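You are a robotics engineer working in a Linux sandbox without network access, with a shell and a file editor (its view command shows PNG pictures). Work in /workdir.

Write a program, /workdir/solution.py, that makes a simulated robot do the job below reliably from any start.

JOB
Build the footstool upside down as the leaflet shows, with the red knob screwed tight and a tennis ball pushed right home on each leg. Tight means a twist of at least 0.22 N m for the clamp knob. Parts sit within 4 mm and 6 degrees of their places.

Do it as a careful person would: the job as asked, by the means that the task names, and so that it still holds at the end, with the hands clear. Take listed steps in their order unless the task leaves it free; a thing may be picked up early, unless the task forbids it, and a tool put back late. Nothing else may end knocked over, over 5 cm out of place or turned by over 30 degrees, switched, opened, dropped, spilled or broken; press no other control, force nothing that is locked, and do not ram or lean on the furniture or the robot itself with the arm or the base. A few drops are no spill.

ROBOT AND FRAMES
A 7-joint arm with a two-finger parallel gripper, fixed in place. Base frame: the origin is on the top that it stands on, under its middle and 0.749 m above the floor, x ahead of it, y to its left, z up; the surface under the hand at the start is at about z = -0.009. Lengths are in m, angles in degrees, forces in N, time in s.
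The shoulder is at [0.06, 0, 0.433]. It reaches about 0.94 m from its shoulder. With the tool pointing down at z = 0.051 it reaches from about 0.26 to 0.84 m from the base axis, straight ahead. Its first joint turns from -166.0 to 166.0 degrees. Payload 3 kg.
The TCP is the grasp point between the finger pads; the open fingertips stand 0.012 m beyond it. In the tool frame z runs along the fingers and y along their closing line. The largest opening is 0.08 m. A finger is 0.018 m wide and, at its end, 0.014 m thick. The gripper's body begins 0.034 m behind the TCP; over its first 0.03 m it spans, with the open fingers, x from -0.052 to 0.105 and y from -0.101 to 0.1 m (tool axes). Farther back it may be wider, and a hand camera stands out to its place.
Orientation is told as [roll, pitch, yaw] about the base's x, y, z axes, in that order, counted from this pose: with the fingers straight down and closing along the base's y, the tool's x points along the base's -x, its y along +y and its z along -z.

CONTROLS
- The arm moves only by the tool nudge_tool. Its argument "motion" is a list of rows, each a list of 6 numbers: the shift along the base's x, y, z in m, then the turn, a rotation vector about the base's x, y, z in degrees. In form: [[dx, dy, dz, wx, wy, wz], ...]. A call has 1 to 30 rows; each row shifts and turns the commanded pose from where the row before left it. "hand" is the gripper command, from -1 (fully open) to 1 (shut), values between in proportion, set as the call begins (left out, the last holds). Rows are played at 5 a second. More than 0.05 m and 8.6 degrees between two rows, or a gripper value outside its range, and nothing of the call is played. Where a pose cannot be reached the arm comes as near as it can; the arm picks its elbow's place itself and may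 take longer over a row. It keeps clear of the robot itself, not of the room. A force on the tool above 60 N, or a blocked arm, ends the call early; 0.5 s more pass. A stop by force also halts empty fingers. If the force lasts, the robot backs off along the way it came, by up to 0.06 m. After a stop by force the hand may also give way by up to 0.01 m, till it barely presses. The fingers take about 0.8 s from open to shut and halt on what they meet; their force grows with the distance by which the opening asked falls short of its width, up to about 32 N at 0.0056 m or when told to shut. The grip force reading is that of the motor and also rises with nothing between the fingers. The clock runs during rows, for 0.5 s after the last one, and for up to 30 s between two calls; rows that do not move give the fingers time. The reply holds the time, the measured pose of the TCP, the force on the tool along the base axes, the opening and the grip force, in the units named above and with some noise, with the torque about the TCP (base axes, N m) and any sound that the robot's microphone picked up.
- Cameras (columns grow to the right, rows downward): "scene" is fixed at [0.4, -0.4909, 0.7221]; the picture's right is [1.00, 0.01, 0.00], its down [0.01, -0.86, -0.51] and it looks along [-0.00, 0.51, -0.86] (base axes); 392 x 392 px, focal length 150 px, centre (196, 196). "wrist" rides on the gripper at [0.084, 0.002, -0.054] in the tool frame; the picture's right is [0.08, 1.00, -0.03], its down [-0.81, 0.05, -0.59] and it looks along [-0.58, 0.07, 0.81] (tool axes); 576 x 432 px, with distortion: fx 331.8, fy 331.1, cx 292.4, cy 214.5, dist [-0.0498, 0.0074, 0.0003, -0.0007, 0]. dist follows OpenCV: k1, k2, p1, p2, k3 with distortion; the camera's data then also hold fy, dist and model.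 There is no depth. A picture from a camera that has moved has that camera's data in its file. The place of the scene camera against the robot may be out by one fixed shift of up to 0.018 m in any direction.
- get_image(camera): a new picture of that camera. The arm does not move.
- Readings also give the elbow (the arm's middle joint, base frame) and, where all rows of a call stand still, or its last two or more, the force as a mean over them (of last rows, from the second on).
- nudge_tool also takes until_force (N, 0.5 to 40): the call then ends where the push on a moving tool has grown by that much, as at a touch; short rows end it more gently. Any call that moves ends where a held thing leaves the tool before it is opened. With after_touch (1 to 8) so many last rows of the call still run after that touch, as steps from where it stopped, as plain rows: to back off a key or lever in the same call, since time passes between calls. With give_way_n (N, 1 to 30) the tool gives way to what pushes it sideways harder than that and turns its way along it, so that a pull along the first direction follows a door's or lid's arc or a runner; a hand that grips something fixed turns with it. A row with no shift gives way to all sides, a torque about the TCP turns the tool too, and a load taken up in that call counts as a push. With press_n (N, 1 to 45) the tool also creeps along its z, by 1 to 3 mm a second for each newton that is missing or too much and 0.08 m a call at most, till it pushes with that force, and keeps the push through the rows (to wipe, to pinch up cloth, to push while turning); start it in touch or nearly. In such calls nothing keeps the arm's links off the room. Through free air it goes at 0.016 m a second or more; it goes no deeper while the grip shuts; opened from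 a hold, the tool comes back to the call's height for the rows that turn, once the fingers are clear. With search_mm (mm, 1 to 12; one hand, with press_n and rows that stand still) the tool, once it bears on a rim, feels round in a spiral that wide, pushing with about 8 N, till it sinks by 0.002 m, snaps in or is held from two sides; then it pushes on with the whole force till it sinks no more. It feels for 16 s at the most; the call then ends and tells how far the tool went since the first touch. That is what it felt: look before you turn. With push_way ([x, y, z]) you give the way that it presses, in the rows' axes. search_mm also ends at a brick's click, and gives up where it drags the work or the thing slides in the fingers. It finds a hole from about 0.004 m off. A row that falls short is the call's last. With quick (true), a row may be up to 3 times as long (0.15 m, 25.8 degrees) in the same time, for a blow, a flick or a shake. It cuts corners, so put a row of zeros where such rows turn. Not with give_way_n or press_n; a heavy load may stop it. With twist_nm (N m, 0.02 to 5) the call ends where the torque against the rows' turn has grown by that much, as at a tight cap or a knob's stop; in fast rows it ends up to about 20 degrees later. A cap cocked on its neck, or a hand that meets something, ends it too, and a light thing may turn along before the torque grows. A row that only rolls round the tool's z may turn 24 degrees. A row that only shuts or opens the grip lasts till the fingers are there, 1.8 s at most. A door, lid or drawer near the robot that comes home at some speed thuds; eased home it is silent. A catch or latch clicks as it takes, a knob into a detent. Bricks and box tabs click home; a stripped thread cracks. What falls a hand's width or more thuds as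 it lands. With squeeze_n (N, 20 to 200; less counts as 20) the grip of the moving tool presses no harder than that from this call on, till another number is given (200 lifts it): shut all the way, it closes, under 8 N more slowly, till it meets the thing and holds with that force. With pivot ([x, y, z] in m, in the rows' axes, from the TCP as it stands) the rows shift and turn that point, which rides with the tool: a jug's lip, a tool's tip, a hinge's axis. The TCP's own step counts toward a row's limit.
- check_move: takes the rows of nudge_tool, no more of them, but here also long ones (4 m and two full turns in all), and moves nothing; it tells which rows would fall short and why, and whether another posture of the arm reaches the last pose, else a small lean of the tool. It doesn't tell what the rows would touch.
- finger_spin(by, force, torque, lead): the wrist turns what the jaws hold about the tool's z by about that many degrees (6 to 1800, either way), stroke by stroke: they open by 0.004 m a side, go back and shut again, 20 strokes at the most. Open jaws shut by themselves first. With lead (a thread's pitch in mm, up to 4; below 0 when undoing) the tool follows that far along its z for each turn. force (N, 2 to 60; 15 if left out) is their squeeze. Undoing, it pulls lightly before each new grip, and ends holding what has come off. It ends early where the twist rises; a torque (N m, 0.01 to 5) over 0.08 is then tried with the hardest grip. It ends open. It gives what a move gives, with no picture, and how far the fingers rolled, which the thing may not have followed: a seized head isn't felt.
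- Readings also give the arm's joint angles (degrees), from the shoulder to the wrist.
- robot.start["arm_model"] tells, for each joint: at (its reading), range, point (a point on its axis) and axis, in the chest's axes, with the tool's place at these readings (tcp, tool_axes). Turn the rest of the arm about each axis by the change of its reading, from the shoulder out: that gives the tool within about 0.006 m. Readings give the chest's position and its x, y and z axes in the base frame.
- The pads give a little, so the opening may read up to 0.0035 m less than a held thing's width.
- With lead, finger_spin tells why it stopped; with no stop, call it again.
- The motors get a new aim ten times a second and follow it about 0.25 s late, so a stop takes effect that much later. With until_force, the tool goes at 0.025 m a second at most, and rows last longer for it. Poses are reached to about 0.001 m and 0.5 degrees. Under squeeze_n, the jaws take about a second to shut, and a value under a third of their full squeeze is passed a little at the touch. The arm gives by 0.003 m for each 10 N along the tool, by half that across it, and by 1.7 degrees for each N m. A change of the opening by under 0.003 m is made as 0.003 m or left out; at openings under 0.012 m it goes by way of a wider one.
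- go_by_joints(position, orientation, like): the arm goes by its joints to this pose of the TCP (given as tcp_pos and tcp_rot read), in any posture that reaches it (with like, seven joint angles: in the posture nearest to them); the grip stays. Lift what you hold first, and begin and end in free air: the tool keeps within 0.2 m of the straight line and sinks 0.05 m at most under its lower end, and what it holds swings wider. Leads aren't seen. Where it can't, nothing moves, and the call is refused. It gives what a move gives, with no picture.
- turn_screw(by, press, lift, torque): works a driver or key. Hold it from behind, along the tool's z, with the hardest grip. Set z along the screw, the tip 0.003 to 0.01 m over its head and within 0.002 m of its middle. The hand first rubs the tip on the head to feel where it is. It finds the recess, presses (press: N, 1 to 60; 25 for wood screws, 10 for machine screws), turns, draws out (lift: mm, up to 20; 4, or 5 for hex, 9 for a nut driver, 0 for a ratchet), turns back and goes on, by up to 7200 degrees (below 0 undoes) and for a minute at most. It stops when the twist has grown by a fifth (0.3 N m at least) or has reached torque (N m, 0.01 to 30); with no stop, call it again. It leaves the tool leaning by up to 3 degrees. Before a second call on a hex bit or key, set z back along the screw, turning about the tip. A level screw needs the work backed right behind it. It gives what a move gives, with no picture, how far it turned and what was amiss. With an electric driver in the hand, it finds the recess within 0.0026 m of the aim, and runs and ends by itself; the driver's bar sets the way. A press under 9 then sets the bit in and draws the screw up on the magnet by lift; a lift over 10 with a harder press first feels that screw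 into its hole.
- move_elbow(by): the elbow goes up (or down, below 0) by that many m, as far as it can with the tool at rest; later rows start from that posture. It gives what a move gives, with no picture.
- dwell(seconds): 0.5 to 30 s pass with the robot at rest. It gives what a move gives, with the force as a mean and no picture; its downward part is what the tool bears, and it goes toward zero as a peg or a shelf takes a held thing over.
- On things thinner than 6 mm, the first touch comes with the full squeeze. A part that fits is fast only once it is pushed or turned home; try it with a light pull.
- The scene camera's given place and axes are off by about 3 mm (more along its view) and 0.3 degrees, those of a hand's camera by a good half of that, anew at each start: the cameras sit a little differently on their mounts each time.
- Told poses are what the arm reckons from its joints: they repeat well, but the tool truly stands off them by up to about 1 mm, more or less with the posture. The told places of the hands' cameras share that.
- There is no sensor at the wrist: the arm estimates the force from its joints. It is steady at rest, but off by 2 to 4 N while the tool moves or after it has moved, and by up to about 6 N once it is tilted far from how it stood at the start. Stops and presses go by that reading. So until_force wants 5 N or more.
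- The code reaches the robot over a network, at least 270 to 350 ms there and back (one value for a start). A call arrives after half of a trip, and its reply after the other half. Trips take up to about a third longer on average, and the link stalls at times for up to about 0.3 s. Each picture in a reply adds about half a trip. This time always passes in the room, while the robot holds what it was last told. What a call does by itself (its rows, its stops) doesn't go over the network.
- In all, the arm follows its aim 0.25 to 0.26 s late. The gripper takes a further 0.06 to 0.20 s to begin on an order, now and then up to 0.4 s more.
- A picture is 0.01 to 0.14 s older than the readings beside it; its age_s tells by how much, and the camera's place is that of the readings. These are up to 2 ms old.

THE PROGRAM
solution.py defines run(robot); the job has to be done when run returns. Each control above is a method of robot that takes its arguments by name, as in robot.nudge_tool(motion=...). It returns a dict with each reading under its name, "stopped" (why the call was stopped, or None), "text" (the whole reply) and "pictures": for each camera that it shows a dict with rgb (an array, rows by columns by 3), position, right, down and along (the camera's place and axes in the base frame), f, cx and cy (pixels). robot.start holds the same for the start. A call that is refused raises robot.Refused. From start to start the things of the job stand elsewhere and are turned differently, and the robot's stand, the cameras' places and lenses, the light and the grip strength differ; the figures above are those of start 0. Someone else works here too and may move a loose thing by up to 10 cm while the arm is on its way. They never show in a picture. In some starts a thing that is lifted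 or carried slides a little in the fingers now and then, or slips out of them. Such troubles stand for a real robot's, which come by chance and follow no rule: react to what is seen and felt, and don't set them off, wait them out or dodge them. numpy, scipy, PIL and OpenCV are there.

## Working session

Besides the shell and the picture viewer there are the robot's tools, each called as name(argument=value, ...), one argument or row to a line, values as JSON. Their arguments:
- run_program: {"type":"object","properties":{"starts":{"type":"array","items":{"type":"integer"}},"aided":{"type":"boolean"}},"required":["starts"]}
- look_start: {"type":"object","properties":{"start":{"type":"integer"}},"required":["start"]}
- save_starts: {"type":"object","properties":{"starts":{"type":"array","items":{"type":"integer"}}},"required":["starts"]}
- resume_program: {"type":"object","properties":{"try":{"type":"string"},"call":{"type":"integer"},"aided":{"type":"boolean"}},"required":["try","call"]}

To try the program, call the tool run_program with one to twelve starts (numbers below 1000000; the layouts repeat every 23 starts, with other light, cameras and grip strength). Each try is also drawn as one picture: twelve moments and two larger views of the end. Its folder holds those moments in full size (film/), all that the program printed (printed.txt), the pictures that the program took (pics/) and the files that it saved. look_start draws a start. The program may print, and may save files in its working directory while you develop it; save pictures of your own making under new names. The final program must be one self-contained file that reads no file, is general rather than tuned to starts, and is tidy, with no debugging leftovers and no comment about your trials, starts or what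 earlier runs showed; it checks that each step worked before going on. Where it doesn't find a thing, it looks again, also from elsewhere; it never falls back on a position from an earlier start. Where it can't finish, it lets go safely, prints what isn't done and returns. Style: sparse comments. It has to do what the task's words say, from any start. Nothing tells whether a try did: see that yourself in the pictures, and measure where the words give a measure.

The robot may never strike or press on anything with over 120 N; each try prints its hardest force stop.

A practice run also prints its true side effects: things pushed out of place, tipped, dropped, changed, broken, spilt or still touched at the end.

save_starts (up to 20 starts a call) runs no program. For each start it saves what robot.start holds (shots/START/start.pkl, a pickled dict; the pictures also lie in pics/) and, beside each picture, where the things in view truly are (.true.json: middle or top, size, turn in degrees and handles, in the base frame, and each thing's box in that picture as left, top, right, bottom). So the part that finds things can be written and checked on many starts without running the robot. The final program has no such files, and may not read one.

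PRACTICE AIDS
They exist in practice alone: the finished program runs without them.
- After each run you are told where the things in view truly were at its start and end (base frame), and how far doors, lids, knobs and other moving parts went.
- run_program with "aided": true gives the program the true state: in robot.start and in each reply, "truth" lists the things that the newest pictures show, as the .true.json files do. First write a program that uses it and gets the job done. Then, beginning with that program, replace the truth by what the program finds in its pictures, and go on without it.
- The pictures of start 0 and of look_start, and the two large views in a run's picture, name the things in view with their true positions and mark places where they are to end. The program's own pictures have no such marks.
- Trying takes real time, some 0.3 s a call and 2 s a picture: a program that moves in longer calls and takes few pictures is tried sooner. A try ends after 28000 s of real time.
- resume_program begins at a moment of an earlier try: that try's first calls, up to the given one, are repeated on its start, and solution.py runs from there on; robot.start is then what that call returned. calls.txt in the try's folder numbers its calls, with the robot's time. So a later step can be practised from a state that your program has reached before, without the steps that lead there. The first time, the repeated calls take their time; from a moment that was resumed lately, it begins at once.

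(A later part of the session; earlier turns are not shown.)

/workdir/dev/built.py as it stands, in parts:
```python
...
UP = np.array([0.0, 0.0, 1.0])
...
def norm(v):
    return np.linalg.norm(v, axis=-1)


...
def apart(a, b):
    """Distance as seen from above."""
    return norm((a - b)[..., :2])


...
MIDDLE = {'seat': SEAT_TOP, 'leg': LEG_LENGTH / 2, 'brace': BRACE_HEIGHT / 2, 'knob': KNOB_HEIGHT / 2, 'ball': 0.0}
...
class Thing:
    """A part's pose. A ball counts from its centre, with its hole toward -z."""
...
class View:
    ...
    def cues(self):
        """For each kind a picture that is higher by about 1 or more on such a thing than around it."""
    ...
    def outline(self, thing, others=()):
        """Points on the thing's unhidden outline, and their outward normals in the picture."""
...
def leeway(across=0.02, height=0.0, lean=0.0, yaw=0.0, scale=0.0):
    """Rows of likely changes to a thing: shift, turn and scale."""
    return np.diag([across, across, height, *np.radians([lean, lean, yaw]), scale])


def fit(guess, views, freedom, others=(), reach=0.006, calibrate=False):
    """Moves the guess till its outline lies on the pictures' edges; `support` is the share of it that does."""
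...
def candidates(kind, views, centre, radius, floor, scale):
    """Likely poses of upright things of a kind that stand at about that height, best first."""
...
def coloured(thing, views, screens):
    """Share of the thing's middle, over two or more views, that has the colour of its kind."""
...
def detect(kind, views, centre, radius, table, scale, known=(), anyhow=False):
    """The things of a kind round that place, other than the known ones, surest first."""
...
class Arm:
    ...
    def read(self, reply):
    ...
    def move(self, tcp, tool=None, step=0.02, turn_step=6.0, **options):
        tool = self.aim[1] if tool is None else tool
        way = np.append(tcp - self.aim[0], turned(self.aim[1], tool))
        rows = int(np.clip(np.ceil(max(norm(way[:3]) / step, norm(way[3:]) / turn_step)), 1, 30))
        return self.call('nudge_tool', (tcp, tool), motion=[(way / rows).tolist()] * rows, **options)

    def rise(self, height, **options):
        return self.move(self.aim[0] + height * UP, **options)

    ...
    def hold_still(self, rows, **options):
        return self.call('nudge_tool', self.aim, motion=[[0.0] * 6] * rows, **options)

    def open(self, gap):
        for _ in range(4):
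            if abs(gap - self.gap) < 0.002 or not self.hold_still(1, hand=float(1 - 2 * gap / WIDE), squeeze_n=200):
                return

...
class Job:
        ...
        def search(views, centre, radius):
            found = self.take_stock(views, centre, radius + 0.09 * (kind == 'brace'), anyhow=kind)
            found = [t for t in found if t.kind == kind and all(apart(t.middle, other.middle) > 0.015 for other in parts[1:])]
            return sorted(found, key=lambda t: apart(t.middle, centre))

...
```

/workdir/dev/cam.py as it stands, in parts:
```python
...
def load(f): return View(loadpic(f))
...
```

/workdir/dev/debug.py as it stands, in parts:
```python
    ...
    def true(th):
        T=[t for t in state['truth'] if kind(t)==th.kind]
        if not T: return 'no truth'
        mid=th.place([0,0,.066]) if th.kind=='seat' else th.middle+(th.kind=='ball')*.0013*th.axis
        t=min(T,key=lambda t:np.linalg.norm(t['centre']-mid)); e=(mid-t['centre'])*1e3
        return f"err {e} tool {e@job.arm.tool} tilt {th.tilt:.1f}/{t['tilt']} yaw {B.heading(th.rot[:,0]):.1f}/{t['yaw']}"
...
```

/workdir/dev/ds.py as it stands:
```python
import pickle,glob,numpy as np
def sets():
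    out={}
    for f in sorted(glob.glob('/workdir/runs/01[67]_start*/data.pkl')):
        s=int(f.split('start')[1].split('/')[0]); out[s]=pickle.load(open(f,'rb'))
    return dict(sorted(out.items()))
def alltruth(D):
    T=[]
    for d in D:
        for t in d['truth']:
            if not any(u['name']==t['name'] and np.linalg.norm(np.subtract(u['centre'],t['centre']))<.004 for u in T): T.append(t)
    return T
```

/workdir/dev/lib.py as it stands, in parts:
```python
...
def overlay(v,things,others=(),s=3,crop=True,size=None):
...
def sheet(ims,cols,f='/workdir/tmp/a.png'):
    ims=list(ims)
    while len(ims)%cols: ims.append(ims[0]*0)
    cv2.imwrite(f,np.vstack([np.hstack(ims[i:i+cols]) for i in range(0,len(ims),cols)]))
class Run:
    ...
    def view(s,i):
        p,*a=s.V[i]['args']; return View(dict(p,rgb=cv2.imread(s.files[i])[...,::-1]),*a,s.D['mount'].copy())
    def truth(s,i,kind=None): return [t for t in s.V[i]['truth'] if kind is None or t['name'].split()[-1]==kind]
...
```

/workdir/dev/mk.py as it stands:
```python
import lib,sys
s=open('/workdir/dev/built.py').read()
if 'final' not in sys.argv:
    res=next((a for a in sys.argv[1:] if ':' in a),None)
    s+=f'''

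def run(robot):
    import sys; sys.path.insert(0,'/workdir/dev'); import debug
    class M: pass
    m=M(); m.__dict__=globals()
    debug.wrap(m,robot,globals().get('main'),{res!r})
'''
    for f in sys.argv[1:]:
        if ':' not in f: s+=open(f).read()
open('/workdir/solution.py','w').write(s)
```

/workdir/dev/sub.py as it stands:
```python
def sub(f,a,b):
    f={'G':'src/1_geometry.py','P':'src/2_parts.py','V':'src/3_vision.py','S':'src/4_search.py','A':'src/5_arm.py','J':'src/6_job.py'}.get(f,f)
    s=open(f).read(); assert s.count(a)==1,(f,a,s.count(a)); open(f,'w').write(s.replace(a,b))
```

View /workdir/tmp/a.png

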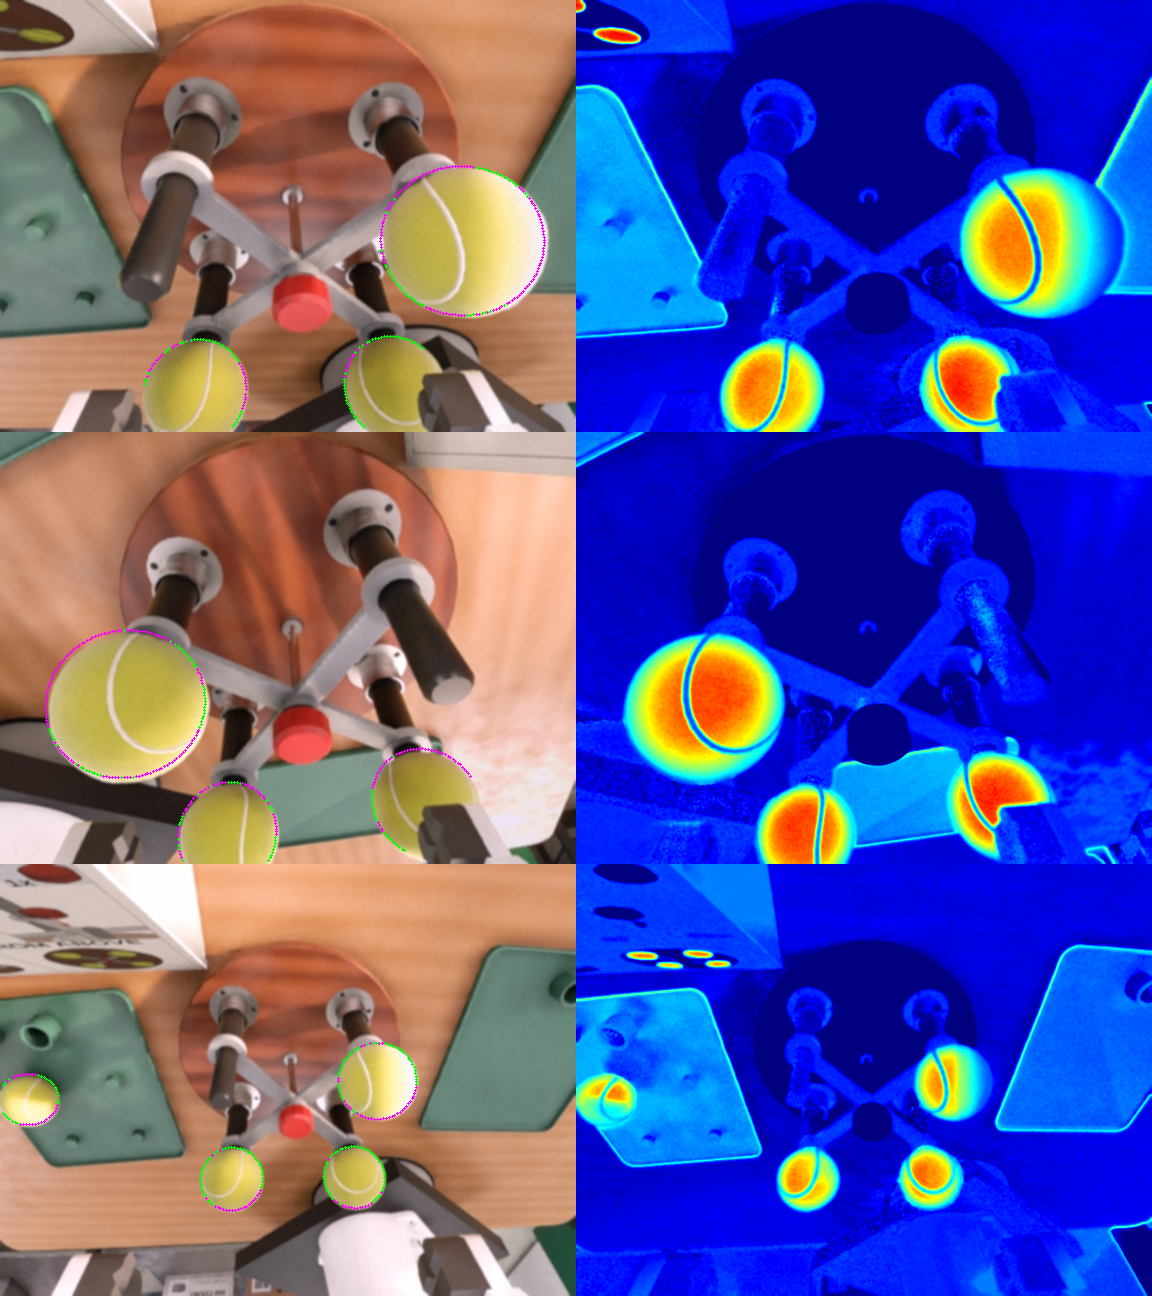

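```bash
cd /workdir/dev; cat > t26.py <<'E'
# survey views: support and colour share of true and false candidates, no gate
from lib import *
import sys
from multiprocessing import Pool
def one(d):
    r=Run(d); st=[s for s in r.D['stocks'] if len(s['views'])>=14][0]; seat=Thing(**st['seat']); V=[r.view(i) for i in st['views']]; out=[]
    known=[seat,r.leaflet]
    for kind in('leg','knob','ball'):
        TT=[t['centre'] for i in st['views'] for t in r.truth(i,kind)]
        for g in candidates(kind,V,seat.p,.55,seat.p[2]+.003,seat.scale):
            c0=coloured(g,V,known); true=min(norm(g.middle-t) for t in TT)<.012
            if c0<.1 and not true: continue
            f=fit(g,V,leeway(height=.002),known+[Thing('cup',g.p)]*(kind=='leg'),reach=.006 if kind=='knob' else .01)
            if not true and min(norm(f.middle-t) for t in TT)<.012: continue
            out.append((kind,true,int(d.split('start')[-1]),f.support,c0,coloured(f,V,known)))
    return out
D=[os.path.dirname(f) for p in sys.argv[1:] for f in sorted(glob.glob(f'/workdir/runs/{p}*/data.pkl'))]
R=sum(Pool(2).map(one,D,1),[])
for kind in('leg','knob','ball'):
    X=np.array([r[2:] for r in R if r[:2]==(kind,True)]); F=np.array([r[2:] for r in R if r[:2]==(kind,False)]).reshape(-1,4)
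    print(kind,len(X),'of',len(D),'runs; low support',*X[np.argsort(X[:,1])[:5]],'\n  low colour',*X[np.argsort(X[:,3])[:5]],'\n  false',len(F),*F[np.argsort(-F[:,1])[:7]])
E
time python3 t26.py 041 036 031
```

```text
leg 124 of 31 runs; low support [29.    0.65  0.99  1.  ] [35.    0.75  0.96  0.94] [41.    0.76  0.93  1.  ] [33.    0.78  0.82  0.91] [38.    0.79  0.82  0.91] 
  low colour [32.    0.93  0.58  0.64] [32.    0.91  0.61  0.68] [32.    0.96  0.72  0.7 ] [147.     0.82   0.61   0.72] [32.    0.96  0.83  0.76] 
  false 146 [44.    0.81  0.71  0.62] [41.    0.65  0.29  0.21] [44.   0.6  0.5  0.5] [32.    0.59  0.5   0.5 ] [33.    0.59  0.5   0.5 ] [41.    0.57  0.42  0.25] [45.    0.55  0.71  0.67]
knob 31 of 31 runs; low support [31.    0.83  0.71  0.85] [41.    0.84  0.98  0.93] [31.    0.84  0.85  0.85] [100.     0.84   0.88   0.85] [41.    0.84  0.98  0.94] 
  low colour [31.    0.84  0.85  0.85] [31.    0.83  0.71  0.85] [100.     0.84   0.88   0.85] [123.     0.85   0.82   0.87] [134.     0.86   0.92   0.88] 
  false 78 [134.    1.    0.5   0.5] [31.    0.49  0.28  0.35] [100.     0.48   0.51   0.54] [134.     0.47   0.75   0.88] [31.    0.47  0.31  0.36] [41.    0.47  0.73  0.67] [100.     0.45   0.46   0.43]
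ball 121 of 31 runs; low support [147.     0.79   0.86   0.92] [33.    0.88  0.92  0.89] [44.    0.88  0.93  0.91] [45.    0.91  0.93  0.9 ] [26.    0.91  0.89  0.88] 
  low colour [38.    0.99  0.33  0.3 ] [38.    1.    0.32  0.32] [38.    1.    0.31  0.4 ] [38.    1.    0.39  0.4 ] [38.    1.    0.75  0.73] 
  false 11 [32.    0.41  0.53  0.92] [147.     0.38   0.27   0.32] [147.     0.35   0.32   0.27] [147.     0.3    0.16   0.15] [35.    0.28  0.51  0.51] [38.    0.27  0.11  0.12] [37.    0.25  0.18  0.18]
real	2m42.482s
user	5m9.692s
sys	0m6.167s
```

```bash
cd /workdir/dev; python3 - <<'E'
from sub import sub
sub('V',"""        return {'felt': felt, 'ball': felt + g / 0.35,
""","""        return {'felt': felt, 'ball': felt + g / 0.35, 'glare': 5 * np.maximum(light.max(-1) - 5.38, 0),
""")
sub('S',"view.cues['knob'] > 1.1","view.cues['knob'] + view.cues['glare'] / 2 > 1.2")
sub('S',"view.cues['felt'] > 1.2","view.cues['felt'] + view.cues['glare'] > 1.2")
E
cat > t27.py <<'E'
# survey completeness with the real detect
from lib import *
import sys
from multiprocessing import Pool
def one(d):
    r=Run(d); st=[s for s in r.D['stocks'] if len(s['views'])>=14][0]; seat=Thing(**st['seat']); V=[r.view(i) for i in st['views']]; out=[]; ims=[]
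    known=[seat,r.leaflet]
    for kind in('leg','knob','ball','brace'):
        TT=[]
        for t in [np.array(t['centre']) for i in st['views'] for t in r.truth(i,kind)]:
            if all(norm(t-u)>.012 for u in TT): TT.append(t)
        F=detect(kind,V,seat.p,.55,seat.p[2],seat.scale,known)
        bad=[f for f in F if all(norm(f.middle-t)>.012 for t in TT)]
        miss=[Thing(kind,t-UP*MIDDLE[kind]*seat.scale,scale=seat.scale) for t in TT if all(norm(f.middle-t)>.012 for f in F)]
        for w,t in [('false',b) for b in bad]+[('miss',m) for m in miss]:
            out.append((r.name,kind,w,round(float(t.support),2),round(float(coloured(t,V,known)),2),len(TT),[round(float(f.support),2) for f in F]))
            W=sorted(V,key=lambda v:-len(v.outline(t,known)[0]))[:3]; ims+=[overlay(v,[t],known,size=(160,160)) for v in W]
    return out,ims
D=[os.path.dirname(f) for p in sys.argv[1:] for f in sorted(glob.glob(f'/workdir/runs/{p}*/data.pkl'))]
R=Pool(2).map(one,D,1)
for o in sum((r[0] for r in R),[]): print(*o)
ims=sum((r[1] for r in R),[])
if ims: sheet(ims,6)
E
time python3 t27.py 041 036 031
```

```text
036_start44 leg false 0.81 0.62 4 [0.96, 0.94, 0.93, 0.88, 0.81]
031_start29 leg miss 0.0 1.0 4 [0.98, 0.89, 0.88]
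real	4m58.895s
user	8m15.651s
sys	0m10.266s
```

View /workdir/tmp/a.png

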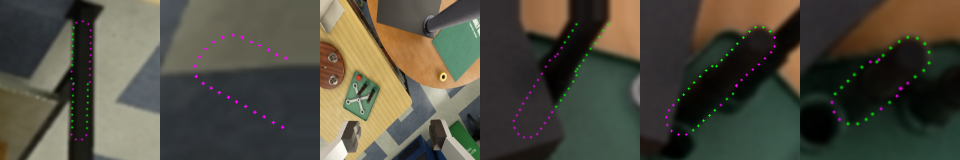

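```bash
cd /workdir/dev; grep -n "glare" src/*.py; grep -n "FOUND leg" ../runs/036_start44/log.txt | head -12 | cut -c1-120; grep -n "FOUND leg" ../runs/031_start29/log.txt | head -12 | cut -c1-120; python3 - <<'E'
from lib import *
import json
D=[]
for d in glob.glob('/workdir/shots/*'):
    T=json.load(open(d+'/pics/000_scene.true.json'))['things']+json.load(open(d+'/pics/000_wrist.true.json'))['things']
    s=[t for t in T if 'seat' in t['name']]
    if s: D+=[(t['name'].split()[-1],apart(np.array(t['centre']),np.array(s[0]['centre']))) for t in T]
for k in('leg','ball','brace','knob'): print(k,np.percentile([x for n,x in D if n==k],[0,50,100]))
r=Run('036_start44'); st=[s for s in r.D['stocks'] if len(s['views'])>=14][0]; seat=Thing(**st['seat']); V=[r.view(i) for i in st['views']]
for f in detect('leg',V,seat.p,.55,seat.p[2],seat.scale,[seat,r.leaflet]): print(f.p,apart(f.p,seat.p),[len(v.outline(f)[0]) for v in V])
E
```

```text
src/3_vision.py:55:        return {'felt': felt, 'ball': felt + g / 0.35, 'glare': 5 * np.maximum(light.max(-1) - 5.38, 0),
src/4_search.py:112:          'knob': lambda view: view.cues['knob'] + view.cues['glare'] / 2 > 1.2,
src/4_search.py:113:          'ball': lambda view: view.cues['felt'] + view.cues['glare'] > 1.2}
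29: FOUND leg [672.2 268.8  -3. ] s0.96 err [-0.8 -4.2  1. ] tool [-2.8 -1.1 -3.2] tilt 0.0/0 yaw 0.0/-25.0
30: FOUND leg [719.6 220.3  -2.6] s0.95 err [-1.4 -4.7  1.3] tool [-3.  -1.8 -3.7] tilt 0.0/0 yaw 0.0/-82.0
31: FOUND leg [213.5 552.8  -2.5] s0.92 err [ 2.5 -3.2  1.4] tool [-2.   2.2 -3.1] tilt 0.0/0 yaw 0.0/-174.0
32: FOUND leg [149.4 575.6  -2.9] s0.91 err [ 2.4 -2.4  1.1] tool [-1.5  2.2 -2.4] tilt 0.0/0 yaw 0.0/-128.0
53: FOUND leg [720.6 224.5  -4.4] s0.96 err [-0.4 -0.5 -0.1] tool [-0.7 -0.1  0.1] tilt 0.0/0 yaw 0.0/-82.0
54: FOUND leg [146.7 578.7  -5.3] s0.94 err [-0.3  0.7 -1. ] tool [ 0.5 -0.6  1. ] tilt 0.0/0 yaw 0.0/-128.0
55: FOUND leg [211.2 556.2  -4.9] s0.93 err [ 0.2  0.2 -0.6] tool [0.3 0.  0.6] tilt 0.0/0 yaw 0.0/-174.0
56: FOUND leg [672.6 272.9  -4.5] s0.88 err [-0.4 -0.1 -0.1] tool [-0.3 -0.3  0.1] tilt 0.0/0 yaw 0.0/-25.0
68: FOUND leg [146.4 578.6  -4.7] s0.97 err [-0.6  0.6 -0.3] tool [-0.8  0.2  0.3] tilt 0.0/0 yaw 0.0/-128.0
69: FOUND leg [211.  555.7  -5. ] s0.96 err [ 0.  -0.3 -0.7] tool [0.3 0.1 0.7] tilt 0.0/0 yaw 0.0/-174.0
100: FOUND leg [146.6 578.5  -4.6] s0.99 err [-0.4  0.5 -0.2] tool [ 0.4 -0.5  0.2] tilt 0.0/0 yaw 0.0/-128.0
129: FOUND leg [672.9 273.   -4.2] s0.94 err [-0.1 -0.   0.1] tool [ 0.   0.1 -0.1] tilt 0.0/0 yaw 0.0/-25.0
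32: FOUND leg [794.9 208.   -4. ] s0.98 err [ 4.9  1.  -2.5] tool [-1.   4.9  2.4] tilt 0.0/0 yaw 0.0/-20.0
33: FOUND leg [ 61.3 274.9  -3.9] s0.89 err [ 0.3  0.9 -2.5] tool [-0.7  0.4  2.5] tilt 0.0/0 yaw 0.0/98.0
34: FOUND leg [729.3 206.8  -4. ] s0.87 err [ 4.3  0.8 -2.5] tool [-1.1  4.3  2.3] tilt 0.0/0 yaw 0.0/135.0
35: FOUND leg [ 90.3 244.9  -4.2] s0.66 err [ 0.3 -0.1 -2.7] tool [-1.6  0.3  2.2] tilt 0.0/0 yaw 0.0/108.0
57: FOUND leg [790.2 207.   -1.5] s0.98 err [ 0.2 -0.  -0.5] tool [0.1 0.2 0.5] tilt 0.0/0 yaw 0.0/-20.0
58: FOUND leg [ 60.7 274.   -1.8] s0.89 err [-0.3 -0.  -0.7] tool [-0.2 -0.2  0.7] tilt 0.0/0 yaw 0.0/98.0
59: FOUND leg [725.5 205.8  -1.9] s0.88 err [ 0.5 -0.2 -0.8] tool [0.3 0.5 0.8] tilt 0.0/0 yaw 0.0/135.0
72: FOUND leg [ 89.4 244.3  -1.2] s0.84 err [-0.6 -0.7 -0.2] tool [-0.5  0.7  0.4] tilt 0.0/0 yaw 0.0/108.0
73: FOUND leg [ 60.4 273.7  -1.5] s0.81 err [-0.6 -0.3 -0.4] tool [-0.4  0.3  0.6] tilt 0.0/0 yaw 0.0/98.0
88: FOUND leg [ 60.5 273.6  -1.4] s0.71 err [-0.5 -0.4 -0.3] tool [-0.2 -0.6  0.4] tilt 0.0/0 yaw 0.0/98.0
118: FOUND leg [790.1 206.9  -1.2] s0.93 err [ 0.1 -0.1 -0.1] tool [0.2 0.  0.1] tilt 0.0/0 yaw 0.0/-20.0
119: FOUND leg [725.4 205.9  -1.1] s0.88 err [ 0.4 -0.1 -0. ] tool [ 0.3 -0.3  0. ] tilt 0.0/0 yaw 0.0/135.0
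leg [0.26 0.34 0.44]
ball [0.22 0.3  0.46]
brace [0.26 0.31 0.37]
knob [0.21 0.27 0.34]
[ 0.72  0.22 -0.  ] 0.35120081867478564 [0, 0, 57, 0, 41, 4, 51, 0, 0, 0, 0, 0, 31, 45]
[ 0.15  0.58 -0.01] 0.3680923019127816 [39, 44, 38, 0, 39, 43, 0, 32, 0, 0, 0, 0, 5, 0]
[ 0.21  0.56 -0.  ] 0.3005373690633548 [42, 46, 36, 0, 55, 51, 0, 30, 0, 0, 0, 0, 28, 0]
[ 0.67  0.27 -0.  ] 0.2837284657769278 [0, 0, 52, 0, 40, 16, 53, 61, 0, 2, 0, 6, 34, 46]
[ 0.94  0.83 -0.01] 0.5407790358775475 [0, 0, 0, 0, 0, 0, 0, 0, 0, 0, 0, 0, 42, 23]
```

```bash
cd /workdir/dev; grep -E "SEAT|finge|STEP|TIGHT" ../runs/041_start25/log.txt | awk '{ if ($1=="SEAT"||$1=="FINDSEAT") print $1,$2,$NF; else print substr($0,1,170)}' | uniq | sed -n 1,60p | tr '\n' ';'; echo; sed -n '/#254 /,/#262 /p' ../runs/041_start147/log.txt | cut -c1-190; sed -n '/#42 /,/#66 /p' ../runs/041_start32/log.txt | cut -c1-170 | grep -v FOUND
```

```text
FINDSEAT seat 22.6/-157.0;STEP leg 0 at #52 cpu 29;SEAT True 22.6/-157.0;STEP leg 1 at #75 cpu 32;PRINT Setback: the leg slipped out of the fingers.;STEP leg 1 at #88 cpu 35;SEAT True 22.5/-157.0;SEAT True 22.6/-157.0;STEP leg 2 at #108 cpu 38;SEAT True 22.6/-157.0;STEP leg 3 at #130 cpu 42;SEAT True 22.6/-157.0;STEP brace 0 at #152 cpu 46;SEAT True 22.6/-157.0;STEP knob 0 at #174 cpu 50;SEAT True 22.6/-157.0;SEAT True 22.4/-158.0;  #199 finge by=540 force=20 torqu=0.2 lead=0.1 -> t473 [ 352.9 -129.6  146.2] [   0.    -0.1 -157.9] F [ 0.8  0.8 -0.4] Tz 0.05 gap 51.5  [540.0, 4];  #201 finge by=540 force=20 torqu=0.2 lead=0.1 -> t517 [ 353.3 -129.8  146.1] [  -0.5   -0.2 -158. ] F [ 1.5 -1.3  0.5] Tz 0.07 gap 51.1  [540.0, 4];  #203 finge by=540 force=20 torqu=0.2 lead=0.1 -> t562 [ 351.2 -130.8  145.7] [  -0.3   -0.2 -158.8] F [ 0.6  0.8 -1.6] Tz -0.06 gap 51.1  [540.0, 4];  #205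 finge by=540 force=20 torqu=0.2 lead=0.1 -> t606 [ 350.9 -129.6  146.4] [   0.1   -0.7 -158.7] F [ 2.6 -0.2  1.3] Tz -0.01 gap 51.1  [540.0, 4];  #207 finge by=540 force=20 torqu=0.2 lead=0.1 -> t657 [ 349.9 -129.4  145.7] [ 0.  -0.5 22. ] F [0.1 1.5 0.1] Tz -0.07 gap 50.7 the twist at the wrist rose to the torqu;SEAT True 15.7/-164.0;SEAT True 15.6/-164.0;TIGHT True [0.38, 0.43];STEP ball 0 at #235 cpu 56;SEAT True 15.5/-164.0;SEAT True 15.6/-164.0;SEAT True 15.5/-164.0;STEP ball 1 at #262 cpu 63;SEAT False 15.5/-164.0;FINDSEAT seat 15.5/-164.0;SEAT True 15.4/-164.0;SEAT True 15.5/-164.0;SEAT True 15.4/-164.0;SEAT True 15.4/-165.0;STEP ball 2 at #311 cpu 72;SEAT True 15.5/-165.0;STEP ball 3 at #339 cpu 77;SEAT True 15.5/-165.0;SEAT True 15.5/-164.0;
  #254 go_by [ 16 -47   0 165   0  62  46] -> t707 [339.   82.1 392.1] [  0.1   0.2 -29.9] F [-0.7 -2.4 -0.8] Tz -0.21 gap 0.0  
  #255 go_by [  8 -20   0 171   0  29  27] -> t709 [370.   43.9 255.3] [  0.2   0.  -19.4] F [ 1.7 -1.4  1.4] Tz -0.08 gap 0.0  
  #256 nudge motio=1x[-0.  -0.   0.3  0.2 -0.1 -0.3] -> t710 [369.9  44.  255.3] [  0.2   0.  -19.4] F [ 1.7 -1.3  1.3] Tz -0.08 gap 0.0  
  #257 nudge motio=17x[  0.    0.  -64.3   0.    0.    0. ] until=8 -> t714 [370.3  44.1 195.4] [  0.2   0.1 -19.4] F [ 1.5 -1.1  0.7] Tz -0.17 gap 0.0 row 17:  
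  #258 nudge motio=3x[ 0.  0. -6.  0.  0.  0.] -> t716 [370.2  44.1 194.9] [  0.2   0.  -19.4] F [-0.4 -2.2  2.5] Tz -0.09 gap 0.0 row 3: passed its limit at 75 N (the readings ['snap']
  #259 nudge motio=3x[ 0.   0.  51.3  0.   0.   0. ] -> t717 [370.2  43.6 244.8] [  0.2  -0.1 -19.4] F [ 0.1 -1.1 -1.1] Tz 0.01 gap 0.0  
  #260 view 60
 SEAT True seat [363.5 -45.5  -3.8] s1.00 err [-0.5  0.5  0.2] tool [ 0.6  0.3 -0.2] tilt 0.0/0 yaw 40.7/-139.0
 INSPECT ball 0 -1.0
STEP ball 1 at #260 cpu 57
  #261 nudge motio=1x[0. 0. 0. 0. 0. 0.] hand=-1.0 squee=200 -> t720 [370.5  43.7 244.8] [  0.2  -0.1 -19.4] F [ 1.4 -1.4 -0.3] Tz -0.11 gap 79.7  
  #262 go_by [ 22  -3   0 156   0  28  22] -> t722 [431.9 154.2 244.6] [0.1 0.2 0.1] F [ 0.2 -2.5  0.6] Tz 0.05 gap 79.7  
  #42 go_by [ -11   18    1  159  -11    2 -192] -> t94 [419.9 -45.7 119.6] [   0.1    0.  -167.2] F [-0.9 -0.2 -0.1] Tz -0.07 gap 80.0  
  #43 nudge motio=1x[0. 0. 0. 0. 0. 0.] hand=-0.375 squee=200 -> t95 [419.9 -45.8 119.7] [   0.1    0.1 -167.3] F [-0.9 -0.3  0. ] Tz -0.07 gap 55.0  
  #44 nudge motio=16x[  0.   0. -80.   0.   0.   0.] until=8 -> t99 [420.1 -45.7  39.9] [   0.1    0.1 -167.2] F [-0.3  0.1  0.7] Tz -0.02 gap 55.0  
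  #45 nudge motio=1x[0. 0. 0. 0. 0. 0.] hand=1.0 squee=20 -> t102 [420.1 -45.5  39.7] [   0.1    0.1 -167.2] F [-0.1 -0.3  1.1] Tz -0.05 gap 32.2  
  #46 nudge motio=14x[39.8 -5.8  0.1  0.   0.   0. ] -> t106 [449.9 -50.9  38.3] [   0.    -0.8 -167.1] F [-23.7   1.3   4.8] Tz 0.18 gap 31.9  
  #47 nudge motio=1x[0. 0. 0. 0. 0. 0.] hand=-0.375 squee=200 -> t108 [450.  -50.8  38.3] [   0.    -0.9 -167. ] F [-1.7 -0.1 -0.2] Tz 0.07 gap 54.9  
  #48 nudge motio=4x[ 0.  0. 80.  0.  0.  0.] -> t109 [458.7 -51.8 120. ] [   0.     0.1 -167.4] F [-0.7 -0.5  0. ] Tz -0.19 gap 54.9  
  #49 go_by [ -17   16    7  154  -11   10 -192] -> t111 [458.7 -51.6 145.4] [   0.     0.  -167.5] F [-0.9 -0.4 -0.2] Tz -0.15 gap 54.9  
  #50 go_by [ -14  -11    0  151    0   40 -164] -> t113 [ 464.6 -100.5  311.8] [  0.2   0.1 150. ] F [-0.6 -0.6 -0.3] Tz -0.15 gap 54.9  
  #51 view 18
  #52 go_by [ -51  -23    6  158   14   51 -130] -> t116 [ 322.6 -232.2  327.1] [  0.1 -10.2  75. ] F [-1.3  0.5  0.6] Tz -0.24 gap 54.9  
  #53 view 19
 FINDSEAT seat [351.2 -44.2  -4.1] s1.00 err [-0.8 -0.2 -0. ] tool [ 0.3  0.7 -0. ] tilt 0.0/0 yaw 39.6/-140.0
PRINT Setback: the seat is still too near.
  #54 nudge motio=3x[-2.  -8.  59.1  0.   0.   0. ] -> t118 [ 320.1 -240.7  386.6] [  0.1 -10.1  75.1] F [-0.2 -0.1  0.2] Tz -0.27 gap 54.9  
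  #55 go_by [-31  -4   3 154   7  33 -89] -> t121 [ 416.6 -179.7  252.1] [ 3.3 -2.9 55.5] F [-0.5 -0.9  0.7] Tz -0.06 gap 54.9  
  #56 go_by [ -8  20   0 156   0   5 -47] -> t123 [440.1 -51.5 119.2] [-0.2  0.  39.7] F [-0.7  0.3  0.8] Tz -0.09 gap 54.9  
  #57 nudge motio=16x[  0.  -0. -80.   0.   0.   0.] until=8 -> t127 [440.7 -52.8  39.4] [-0.1  0.1 39.7] F [-1.3 -0.1 -1.3] Tz -0.05 gap 54.9  
  #58 nudge motio=1x[0. 0. 0. 0. 0. 0.] hand=1.0 squee=20 -> t130 [440.9 -53.   39.3] [-0.1  0.  39.7] F [-1.3  0.  -1. ] Tz -0.08 gap 32.2  
  #59 nudge motio=11x[30.3 -5.  -0.3  0.   0.   0. ] -> t133 [467.3 -57.2  38. ] [ 0.   0.3 39.7] F [-9.6 -0.2  1.4] Tz -0.07 gap 32.1  
  #60 nudge motio=1x[0. 0. 0. 0. 0. 0.] hand=-0.375 squee=200 -> t134 [467.3 -57.2  38. ] [ 0.   0.3 39.7] F [-0.9  0.   0.6] Tz -0.11 gap 55.1  
  #61 nudge motio=4x[ 0.  0. 80.  0.  0.  0.] -> t136 [471.1 -58.  119.4] [ 0.   0.3 39.7] F [0.1 0.4 0.7] Tz -0.14 gap 55.1  
  #62 go_by [ -26  -22    0  161    0   41 -116] -> t139 [ 383.6 -156.9  311.8] [ 0.1 -0.2 90.1] F [-1.2  0.  -0.3] Tz -0.04 gap 55.1  
  #63 view 20
  #64 go_by [  -2  -11    0  143    0   48 -197] -> t143 [509.4 -11.5 355.5] [   0.    -0.1 -165. ] F [-0.8 -1.4  0.4] Tz -0.03 gap 55.1  
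  #65 view 21
 FINDSEAT seat [375.2 -46.2  -4.1] s1.00 err [-0.8 -0.2 -0. ] tool [-0.9  0.   0. ] tilt 0.0/0 yaw 36.0/-144.0
STEP leg 0 at #65 cpu 30
  #66 nudge motio=1x[0. 0. 0. 0. 0. 0.] hand=-1.0 squee=200 -> t145 [509.3 -11.8 355.6] [   0.    -0.1 -165.2] F [-0.9 -1.4  0.3] Tz -0.02 gap 80.0  
```

```bash
cd /workdir/runs; grep -B2 -h "passed its limit.*snap" */log.txt | cut -c1-175; echo; python3 - <<'E'
import glob,re,collections
for f in sorted(glob.glob('/workdir/runs/0[34][16]_*/log.txt')):
    L=open(f).read().split('\n'); out=[]
    for i,l in enumerate(L):
        if 'snap' in l:
            F=lambda l:re.search(r'F \[(.*?)\]',l) and round(float(re.search(r'F \[(.*?)\]',l).group(1).split()[2]))
            gap=float(re.search(r'gap ([\d.]+)',l).group(1))
            out.append(('H' if gap>20 else 'T' if 'until' in l else 'P')+f'{F(L[i-1])}>{F(l)}')
    print(f.split('/')[-2],*out)
E
```

```text
  #284 nudge motio=1x[0.8 0.3 0.  0.  0.  0. ] -> t722 [370.1  19.2 237.9] [ 0.   0.  95.3] F [-0.5 -0.3 -0.2] Tz -0.09 gap 0.0  
  #285 nudge motio=12x[  0.    0.  -44.2   0.    0.    0. ] until=8 -> t726 [370.4  18.9 197.4] [ 0.   0.  95.3] F [ 0.6 -1.3 -0.1] Tz -0.03 gap 0.0 row 12:  
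  #286 nudge motio=12x[0. 0. 0. 0. 0. 0.] press=45 -> t727 [370.3  18.8 197. ] [ 0.   0.  95.3] F [ 0.  -1.9  2.3] Tz -0.09 gap 0.0 row 3: passed its limit at 91 N (the readin
--
  #606 nudge motio=1x[-1.4  3.1 -0.1  0.1  0.  -0.1] -> t1485 [ 264.1 -184.9  257.7] [  0.    5.2 -65.7] F [1.4 1.  0.3] Tz -0.03 gap 0.0  
  #607 nudge motio=16x[  0.    0.  -63.5   0.    0.    0. ] until=8 -> t1490 [ 264.9 -184.9  198.2] [  0.    5.2 -65.7] F [ 0.5 -0.5  4.7] Tz 0.12 gap 0.0 row 16:  
  #608 nudge motio=3x[ 0.  0. -6.  0.  0.  0.] -> t1492 [ 265.3 -185.6  197.3] [ -0.1   4.9 -65.7] F [-1.6 -0.6  1.9] Tz 0.17 gap 0.4 row 3: passed its limit at 73 N (the read
--
  #256 nudge motio=1x[-0.  -0.   0.3  0.2 -0.1 -0.3] -> t710 [369.9  44.  255.3] [  0.2   0.  -19.4] F [ 1.7 -1.3  1.3] Tz -0.08 gap 0.0  
  #257 nudge motio=17x[  0.    0.  -64.3   0.    0.    0. ] until=8 -> t714 [370.3  44.1 195.4] [  0.2   0.1 -19.4] F [ 1.5 -1.1  0.7] Tz -0.17 gap 0.0 row 17:  
  #258 nudge motio=3x[ 0.  0. -6.  0.  0.  0.] -> t716 [370.2  44.1 194.9] [  0.2   0.  -19.4] F [-0.4 -2.2  2.5] Tz -0.09 gap 0.0 row 3: passed its limit at 75 N (the reading

031_start24 H0>-1 P24>43 P19>36 P33>48
031_start25 P36>49 P27>47 P5>2 P34>48
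031_start26 P31>41 P35>47 P38>46 P41>48
031_start27 T-1>2 P16>31 P16>28 P14>26
031_start28 P16>29 T0>1 P18>35 P15>30
031_start29 P1>14 H0>-3 T-4>-2 P14>25
031_start30 H-2>-4 H-2>-4 H-1>-5 H-1>-4
031_start31
031_start32 T1>2 P25>45 P23>44 P40>48
031_start33 P22>30 P23>31 P25>36 P26>36
031_start34
036_start35 P22>32 P27>39 P22>32 P19>28
036_start36 P14>27 P17>31 P15>29 P27>39
036_start37 T0>-1 P4>21 T0>1 T-1>0
036_start38
036_start39 P23>32 P23>32 P14>28 P12>22
036_start40 P37>45 P32>40 P23>36 P30>38
036_start41 P32>48 P18>35
036_start43 P1>16 H0>-4 H0>-2 T0>0
036_start44 H2>1 P3>13 H1>0 H2>1
036_start45 P34>46 P38>47 P23>33 P32>40
041_start100 P20>36 P34>48 P32>45 P32>49
041_start123 P21>39 T1>1 P16>29 H0>-2
041_start134 P2>12 P0>14 P31>46 P2>11
041_start147 P1>2 P24>40 P38>50 P33>48
041_start25 P36>51 P12>38 P32>46
041_start31 H-1>-6 P17>32 P30>44 P17>31
041_start32 P37>51 P23>44 P36>50 P33>47
041_start34 P16>29 H0>-2 H0>-1 T0>2
041_start38 P2>17 H0>-2 T0>1
041_start41 P32>46 P17>32 P42>50 P28>41
```

```bash
cd /workdir/dev; cat > x6.py <<'E'
def main(job):
    arm=job.arm; top=arm.tcp.copy(); tool=arm.tool; rng=np.random.default_rng(1)
    for step in (.0021,.0007):
        out=[]
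        for k in range(14):
            p=top+np.append(rng.normal(0,.001,2),0)
            arm.move(p+.008*UP,tool)
            arm.move(p-.004*UP,tool,step=step*2,until_force=8); z=arm.tcp[2]
            s=arm.rise(-.006,step=step,until_force=40)
            s2=s or arm.rise(-.003,step=step,until_force=30)
            out.append((round((z-top[2])*1e3,1),round(arm.load),(s and 'A'+s[-60:][:0]+('L' if 'limit' in s else '')) or (s2 and 'B'+('L' if 'limit' in s2 else '')) or ''))
        job.log('RES',step,*out)
E
python3 mk.py x6.py 041_start147:258
```

```text
(no output)
```

resume_program(
  try="041_start147",
  call=258,
  aided=true,
)

```text
start 147: the program ran to its end; ended at 889 s after 113 calls; force stops 1, the hardest at 75 N; side effects: fs ball3 is still touched; picture: runs/042_start147/film.png
truly, at the start (base frame, m): footstool leg middle [0.587, 0.182, 0.078], turned -40.0 degrees; footstool leg middle [0.239, -0.299, 0.078], turned -165.0 degrees; footstool leg middle [0.575, 0.125, 0.078], turned -124.0 degrees; footstool leg middle [0.211, -0.361, 0.078], turned -84.0 degrees; cross brace middle [0.133, -0.257, 0.008], turned -105.0 degrees; tennis ball middle [0.538, 0.214, 0.031], turned 152.0 degrees; tennis ball middle [0.479, 0.137, 0.031], turned 173.0 degrees; tennis ball middle [0.526, 0.347, 0.027], turned -43.0 degrees; tennis ball middle [0.402, 0.196, 0.031], turned 173.0 degrees; clamp knob middle [0.331, -0.29, 0.008], turned 50.0 degrees; tennis ball tray middle [0.497, 0.184, 0.011], turned -127.0 degrees
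truly, at the end (base frame, m): footstool leg middle [0.455, -0.053, 0.098], turned -68.0 degrees; footstool leg middle [0.373, 0.044, 0.098], turned -63.0 degrees; footstool leg middle [0.359, -0.135, 0.098], turned 156.0 degrees; footstool leg middle [0.277, -0.038, 0.098], turned -24.0 degrees; cross brace middle [0.365, -0.045, 0.11], turned -50.0 degrees; tennis ball middle [0.538, 0.214, 0.031], turned 152.0 degrees; tennis ball middle [0.479, 0.137, 0.031], turned 173.0 degrees; tennis ball middle [0.373, 0.044, 0.152], turned -177.0 degrees; clamp knob middle [0.366, -0.045, 0.13], turned 77.0 degrees; footstool seat middle [0.366, -0.045, 0.063], turned -140.0 degrees; tennis ball tray middle [0.497, 0.184, 0.011], turned -127.0 degrees; footstool leaflet middle [0.701, 0.049, 0.127], turned -127.0 degrees; brace tray middle [0.151, -0.257, 0.011], turned -115.0 degrees
```

```bash
cd /workdir/dev; grep RES ../runs/042_start147/log.txt | sed 's/np.float64//g'; sed -n 2,10p ../runs/042_start147/log.txt | cut -c1-175
```

```text
RES 0.0021 ((-0.7), 30, '') ((-0.9), 28, '') ((-0.6), 28, '') ((-1.0), 29, '') ((-0.8), 27, '') ((-0.7), 30, '') ((-0.9), 28, '') ((-1.0), 29, '') ((-0.9), 28, '') ((-0.7), 28, '') ((-0.8), 29, '') ((-1.0), 28, '') ((-1.0), 30, '') ((-0.5), 29, '')
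RES 0.0007 ((-0.5), 28, '') ((-0.7), 28, '') ((-0.8), 28, '') ((-0.7), 30, '') ((-0.6), 28, '') ((-0.8), 28, '') ((-0.8), 29, '') ((-0.8), 30, '') ((-0.8), 29, '') ((-0.8), 28, '') ((-0.7), 29, '') ((-0.9), 29, '') ((-0.7), 28, '') ((-0.7), 28, '')
  #259 nudge motio=1x[0.3 0.8 8.  0.  0.  0. ] -> t718 [370.8  44.9 201.5] [  0.2  -0.1 -19.4] F [ 1.3 -1.6 -0.8] Tz -0.13 gap 0.0  
  #260 nudge motio=3x[  0.   0. -12.   0.   0.   0.] until=8 -> t719 [371.3  44.9 194.2] [  0.2  -0.1 -19.4] F [ 1.5 -2.1  3.3] Tz -0.19 gap 0.0 row 3:  
  #261 nudge motio=3x[ 0.  0. -6.  0.  0.  0.] until=40 -> t721 [371.4  44.9 194.1] [  0.2  -0.2 -19.4] F [-3.8 -2.7 20.5] Tz -0.21 gap 0.0  
  #262 nudge motio=2x[ 0.  0. -3.  0.  0.  0.] until=30 -> t722 [371.5  44.9 194.1] [  0.1  -0.2 -19.4] F [-7.  -2.6 29.5] Tz -0.23 gap 0.0  
  #263 nudge motio=1x[-1.1 -2.   8.8  0.2  0.2  0. ] -> t723 [369.7  42.9 194. ] [  0.2  -0.1 -19.4] F [ 2.5 -1.5  1.1] Tz -0.16 gap 0.0  
  #264 nudge motio=1x[ 0.7 -0.  -3.1  0.   0.1 -0. ] until=8 -> t724 [369.5  43.  194. ] [  0.2  -0.1 -19.4] F [ 1.9 -1.4  0.2] Tz -0.16 gap 0.0 row 1:  
  #265 nudge motio=3x[ 0.  0. -6.  0.  0.  0.] until=40 -> t726 [369.7  43.  193.9] [  0.4  -0.2 -19.4] F [-4.2 -2.3 19. ] Tz -0.17 gap 0.0  
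  #266 nudge motio=2x[ 0.  0. -3.  0.  0.  0.] until=30 -> t727 [369.8  43.  193.8] [  0.4  -0.2 -19.4] F [-7.2 -3.  28.4] Tz -0.18 gap 0.0  
  #267 nudge motio=1x[ 1.2  1.6  9.1 -0.1  0.3 -0. ] -> t728 [371.3  44.  194.2] [  0.3   0.3 -19.4] F [ 0.4 -1.8  0.6] Tz -0.22 gap 0.0  
```

```bash
cd /workdir/dev; cat > x6.py <<'E'
def main(job):
    arm=job.arm
    def ball():
        arm.view(); T=[t for t in job.state['truth'] if t['name']=='tennis ball' and t['centre'][2]>.1]
        job.log('BALL',[(t['centre'],t['foot_top_z'],t['tilt']) for t in T])
    ball()
    for k in range(18):
        if arm.rise(-.001) or arm.snapped: break
    arm.rise(.05); ball()
E
python3 mk.py x6.py 041_start147:257; sed -n '/#243 /,/#254 /p' ../runs/041_start147/log.txt | cut -c1-175
```

```text
  #243 nudge motio=30x[  0.    0.  -76.5   0.    0.    0. ] until=8 -> t684 [371.   44.2 153.8] [   0.     0.4 -154.5] F [-0.9 -1.4  1. ] Tz -0.13 gap 61.8 row 28:  
 LETGO ball [370.5  44.  151.1] s0.97 err [ 0.5 -0.  -0.6] tool [0.4 0.2 0.6] tilt 0.2/0 yaw 10.5/-176.0
  #244 nudge motio=1x[0. 0. 0. 0. 0. 0.] hand=-1.0 squee=200 -> t686 [370.8  44.2 153.3] [   0.     0.4 -154.5] F [ 0.5 -2.5  0.7] Tz -0.14 gap 79.7  
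  #245 nudge motio=5x[-0.2  0.  92.4  0.   0.   0. ] -> t688 [370.6  43.7 245.5] [   0.     0.4 -154.4] F [-1.6 -2.7 -0.2] Tz -0.11 gap 79.7  
  #246 view 56
 SEAT True seat [364.  -45.4  -3.8] s1.00 err [-0.   0.6  0.2] tool [ 0.3 -0.6 -0.2] tilt 0.0/0 yaw 40.9/-139.0
  #247 go_by [   6  -28    0  157    0   51 -189] -> t690 [420.7  39.5 367.8] [   0.2    0.1 -165. ] F [-1.5 -2.1  0.8] Tz -0.23 gap 79.7  
  #248 view 57
  #249 go_by [ -18  -34    7  162   15   57 -127] -> t694 [375.8 -41.6 355.6] [ -0.3 -10.1 105. ] F [ 0.3 -1.4  2. ] Tz -0.13 gap 79.7  
  #250 view 58
  #251 go_by [ 16 -45   0 168   0  57  46] -> t700 [339.2  82.2 367. ] [  0.1   0.2 -29.9] F [-1.2 -3.6  1. ] Tz -0.08 gap 79.7  
  #252 view 59
 SEAT True seat [363.9 -45.2  -3.8] s1.00 err [-0.1  0.8  0.2] tool [ 0.5  0.6 -0.2] tilt 0.0/0 yaw 40.9/-139.0
 INSPECT ball 0 -0.9
  #253 nudge motio=1x[0. 0. 0. 0. 0. 0.] hand=1.0 squee=20 -> t706 [339.3  82.1 367.4] [  0.2   0.2 -29.9] F [ 0.  -3.7  0.7] Tz -0.1 gap 0.0  
  #254 go_by [ 16 -47   0 165   0  62  46] -> t707 [339.   82.1 392.1] [  0.1   0.2 -29.9] F [-0.7 -2.4 -0.8] Tz -0.21 gap 0.0  
```

resume_program(
  try="041_start147",
  call=257,
  aided=true,
)

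```text
start 147: the program ran to its end; ended at 720 s after 5 calls; force stops 0; side effects: none; picture: runs/043_start147/film.png
truly, at the start (base frame, m): footstool leg middle [0.587, 0.182, 0.078], turned -40.0 degrees; footstool leg middle [0.239, -0.299, 0.078], turned -165.0 degrees; footstool leg middle [0.575, 0.125, 0.078], turned -124.0 degrees; footstool leg middle [0.211, -0.361, 0.078], turned -84.0 degrees; cross brace middle [0.133, -0.257, 0.008], turned -105.0 degrees; tennis ball middle [0.538, 0.214, 0.031], turned 152.0 degrees; tennis ball middle [0.479, 0.137, 0.031], turned 173.0 degrees; tennis ball middle [0.526, 0.347, 0.027], turned -43.0 degrees; tennis ball middle [0.402, 0.196, 0.031], turned 173.0 degrees; clamp knob middle [0.331, -0.29, 0.008], turned 50.0 degrees; tennis ball tray middle [0.497, 0.184, 0.011], turned -127.0 degrees
truly, at the end (base frame, m): footstool leg middle [0.454, -0.052, 0.098], turned -68.0 degrees; footstool leg middle [0.37, 0.044, 0.098], turned -63.0 degrees; footstool leg middle [0.358, -0.135, 0.098], turned 157.0 degrees; footstool leg middle [0.275, -0.039, 0.098], turned -23.0 degrees; cross brace middle [0.363, -0.046, 0.11], turned -49.0 degrees; tennis ball middle [0.538, 0.214, 0.031], turned 152.0 degrees; tennis ball middle [0.479, 0.137, 0.031], turned 173.0 degrees; tennis ball middle [0.526, 0.347, 0.027], turned -43.0 degrees; tennis ball middle [0.37, 0.044, 0.152], turned -176.0 degrees; clamp knob middle [0.364, -0.046, 0.13], turned 77.0 degrees; footstool seat middle [0.364, -0.046, 0.063], turned -139.0 degrees; tennis ball tray middle [0.497, 0.184, 0.011], turned -127.0 degrees; footstool leaflet middle [0.701, 0.049, 0.127], turned -127.0 degrees; brace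 tray middle [0.151, -0.257, 0.011], turned -115.0 degrees
```

```bash
cd /workdir/dev; cut -c1-175 ../runs/043_start147/log.txt
```

```text
  #1 view 0
  #258 view 1
BALL [([0.37, 0.044, 0.153], [0.123, 0.183], 0)]
  #259 nudge motio=1x[ 0.  0. -1.  0.  0.  0.] -> t717 [370.5  44.1 194. ] [  0.2   0.  -19.4] F [-10.1  -2.2  31. ] Tz -0.04 gap 0.0  ['snap']
  #260 nudge motio=3x[ 0.  0. 50.  0.  0.  0.] -> t720 [371.   44.1 244.3] [  0.2   0.  -19.4] F [ 0.8 -2.8  0.8] Tz -0.21 gap 0.0  
  #261 view 2
BALL [([0.37, 0.044, 0.152], [0.121, 0.182], 0)]
END [('leg', 0), ('leg', 1), ('leg', 2), ('leg', 3), ('brace', 0), ('knob', 0)]
```

```bash
cd /workdir/dev; cat > x6.py <<'E'
def main(job):
    arm=job.arm
    arm.rise(-.006,step=.00101); arm.hold_still(2)
    arm.rise(.05)
E
python3 mk.py x6.py 041_start147:257
```

```text
(no output)
```

resume_program(
  try="041_start147",
  call=257,
  aided=true,
)

```text
start 147: the program ran to its end; ended at 720 s after 4 calls; force stops 1, the hardest at 69 N; side effects: none; picture: runs/044_start147/film.png
truly, at the start (base frame, m): footstool leg middle [0.587, 0.182, 0.078], turned -40.0 degrees; footstool leg middle [0.239, -0.299, 0.078], turned -165.0 degrees; footstool leg middle [0.575, 0.125, 0.078], turned -124.0 degrees; footstool leg middle [0.211, -0.361, 0.078], turned -84.0 degrees; cross brace middle [0.133, -0.257, 0.008], turned -105.0 degrees; tennis ball middle [0.538, 0.214, 0.031], turned 152.0 degrees; tennis ball middle [0.479, 0.137, 0.031], turned 173.0 degrees; tennis ball middle [0.526, 0.347, 0.027], turned -43.0 degrees; tennis ball middle [0.402, 0.196, 0.031], turned 173.0 degrees; clamp knob middle [0.331, -0.29, 0.008], turned 50.0 degrees; tennis ball tray middle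 [0.497, 0.184, 0.011], turned -127.0 degrees
truly, at the end (base frame, m): footstool leg middle [0.454, -0.052, 0.098], turned -68.0 degrees; footstool leg middle [0.37, 0.044, 0.098], turned -63.0 degrees; footstool leg middle [0.358, -0.135, 0.098], turned 157.0 degrees; footstool leg middle [0.275, -0.039, 0.098], turned -23.0 degrees; cross brace middle [0.363, -0.046, 0.11], turned -49.0 degrees; tennis ball middle [0.538, 0.214, 0.031], turned 152.0 degrees; tennis ball middle [0.479, 0.137, 0.031], turned 173.0 degrees; tennis ball middle [0.526, 0.347, 0.027], turned -43.0 degrees; tennis ball middle [0.37, 0.044, 0.152], turned -176.0 degrees; clamp knob middle [0.364, -0.046, 0.13], turned 77.0 degrees; footstool seat middle [0.364, -0.046, 0.063], turned -139.0 degrees; tennis ball tray middle [0.497, 0.184, 0.011], turned -127.0 degrees; footstool leaflet middle [0.701, 0.049, 0.127], turned -127.0 degrees; brace tray middle [0.151, -0.257, 0.011], turned -115.0 degrees
```

```bash
cd /workdir/dev; cut -c1-175 ../runs/044_start147/log.txt
```

```text
  #1 view 0
  #258 nudge motio=6x[ 0.  0. -6.  0.  0.  0.] -> t717 [370.7  44.  194.1] [  0.1   0.1 -19.4] F [-1.2 -1.  -0.9] Tz -0.06 gap 0.0 row 5: passed its limit at 69 N (the reading
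  #259 nudge motio=2x[0. 0. 0. 0. 0. 0.] -> t718 [370.7  44.1 194.1] [  0.1   0.1 -19.4] F [-1.1 -1.4 -0.4] Tz -0.05 gap 0.0  
  #260 nudge motio=3x[ 0.  0. 50.  0.  0.  0.] -> t720 [370.6  43.8 244.1] [  0.1   0.1 -19.4] F [ 0.  -3.3 -0.9] Tz -0.17 gap 0.0  
END [('leg', 0), ('leg', 1), ('leg', 2), ('leg', 3), ('brace', 0), ('knob', 0)]
```

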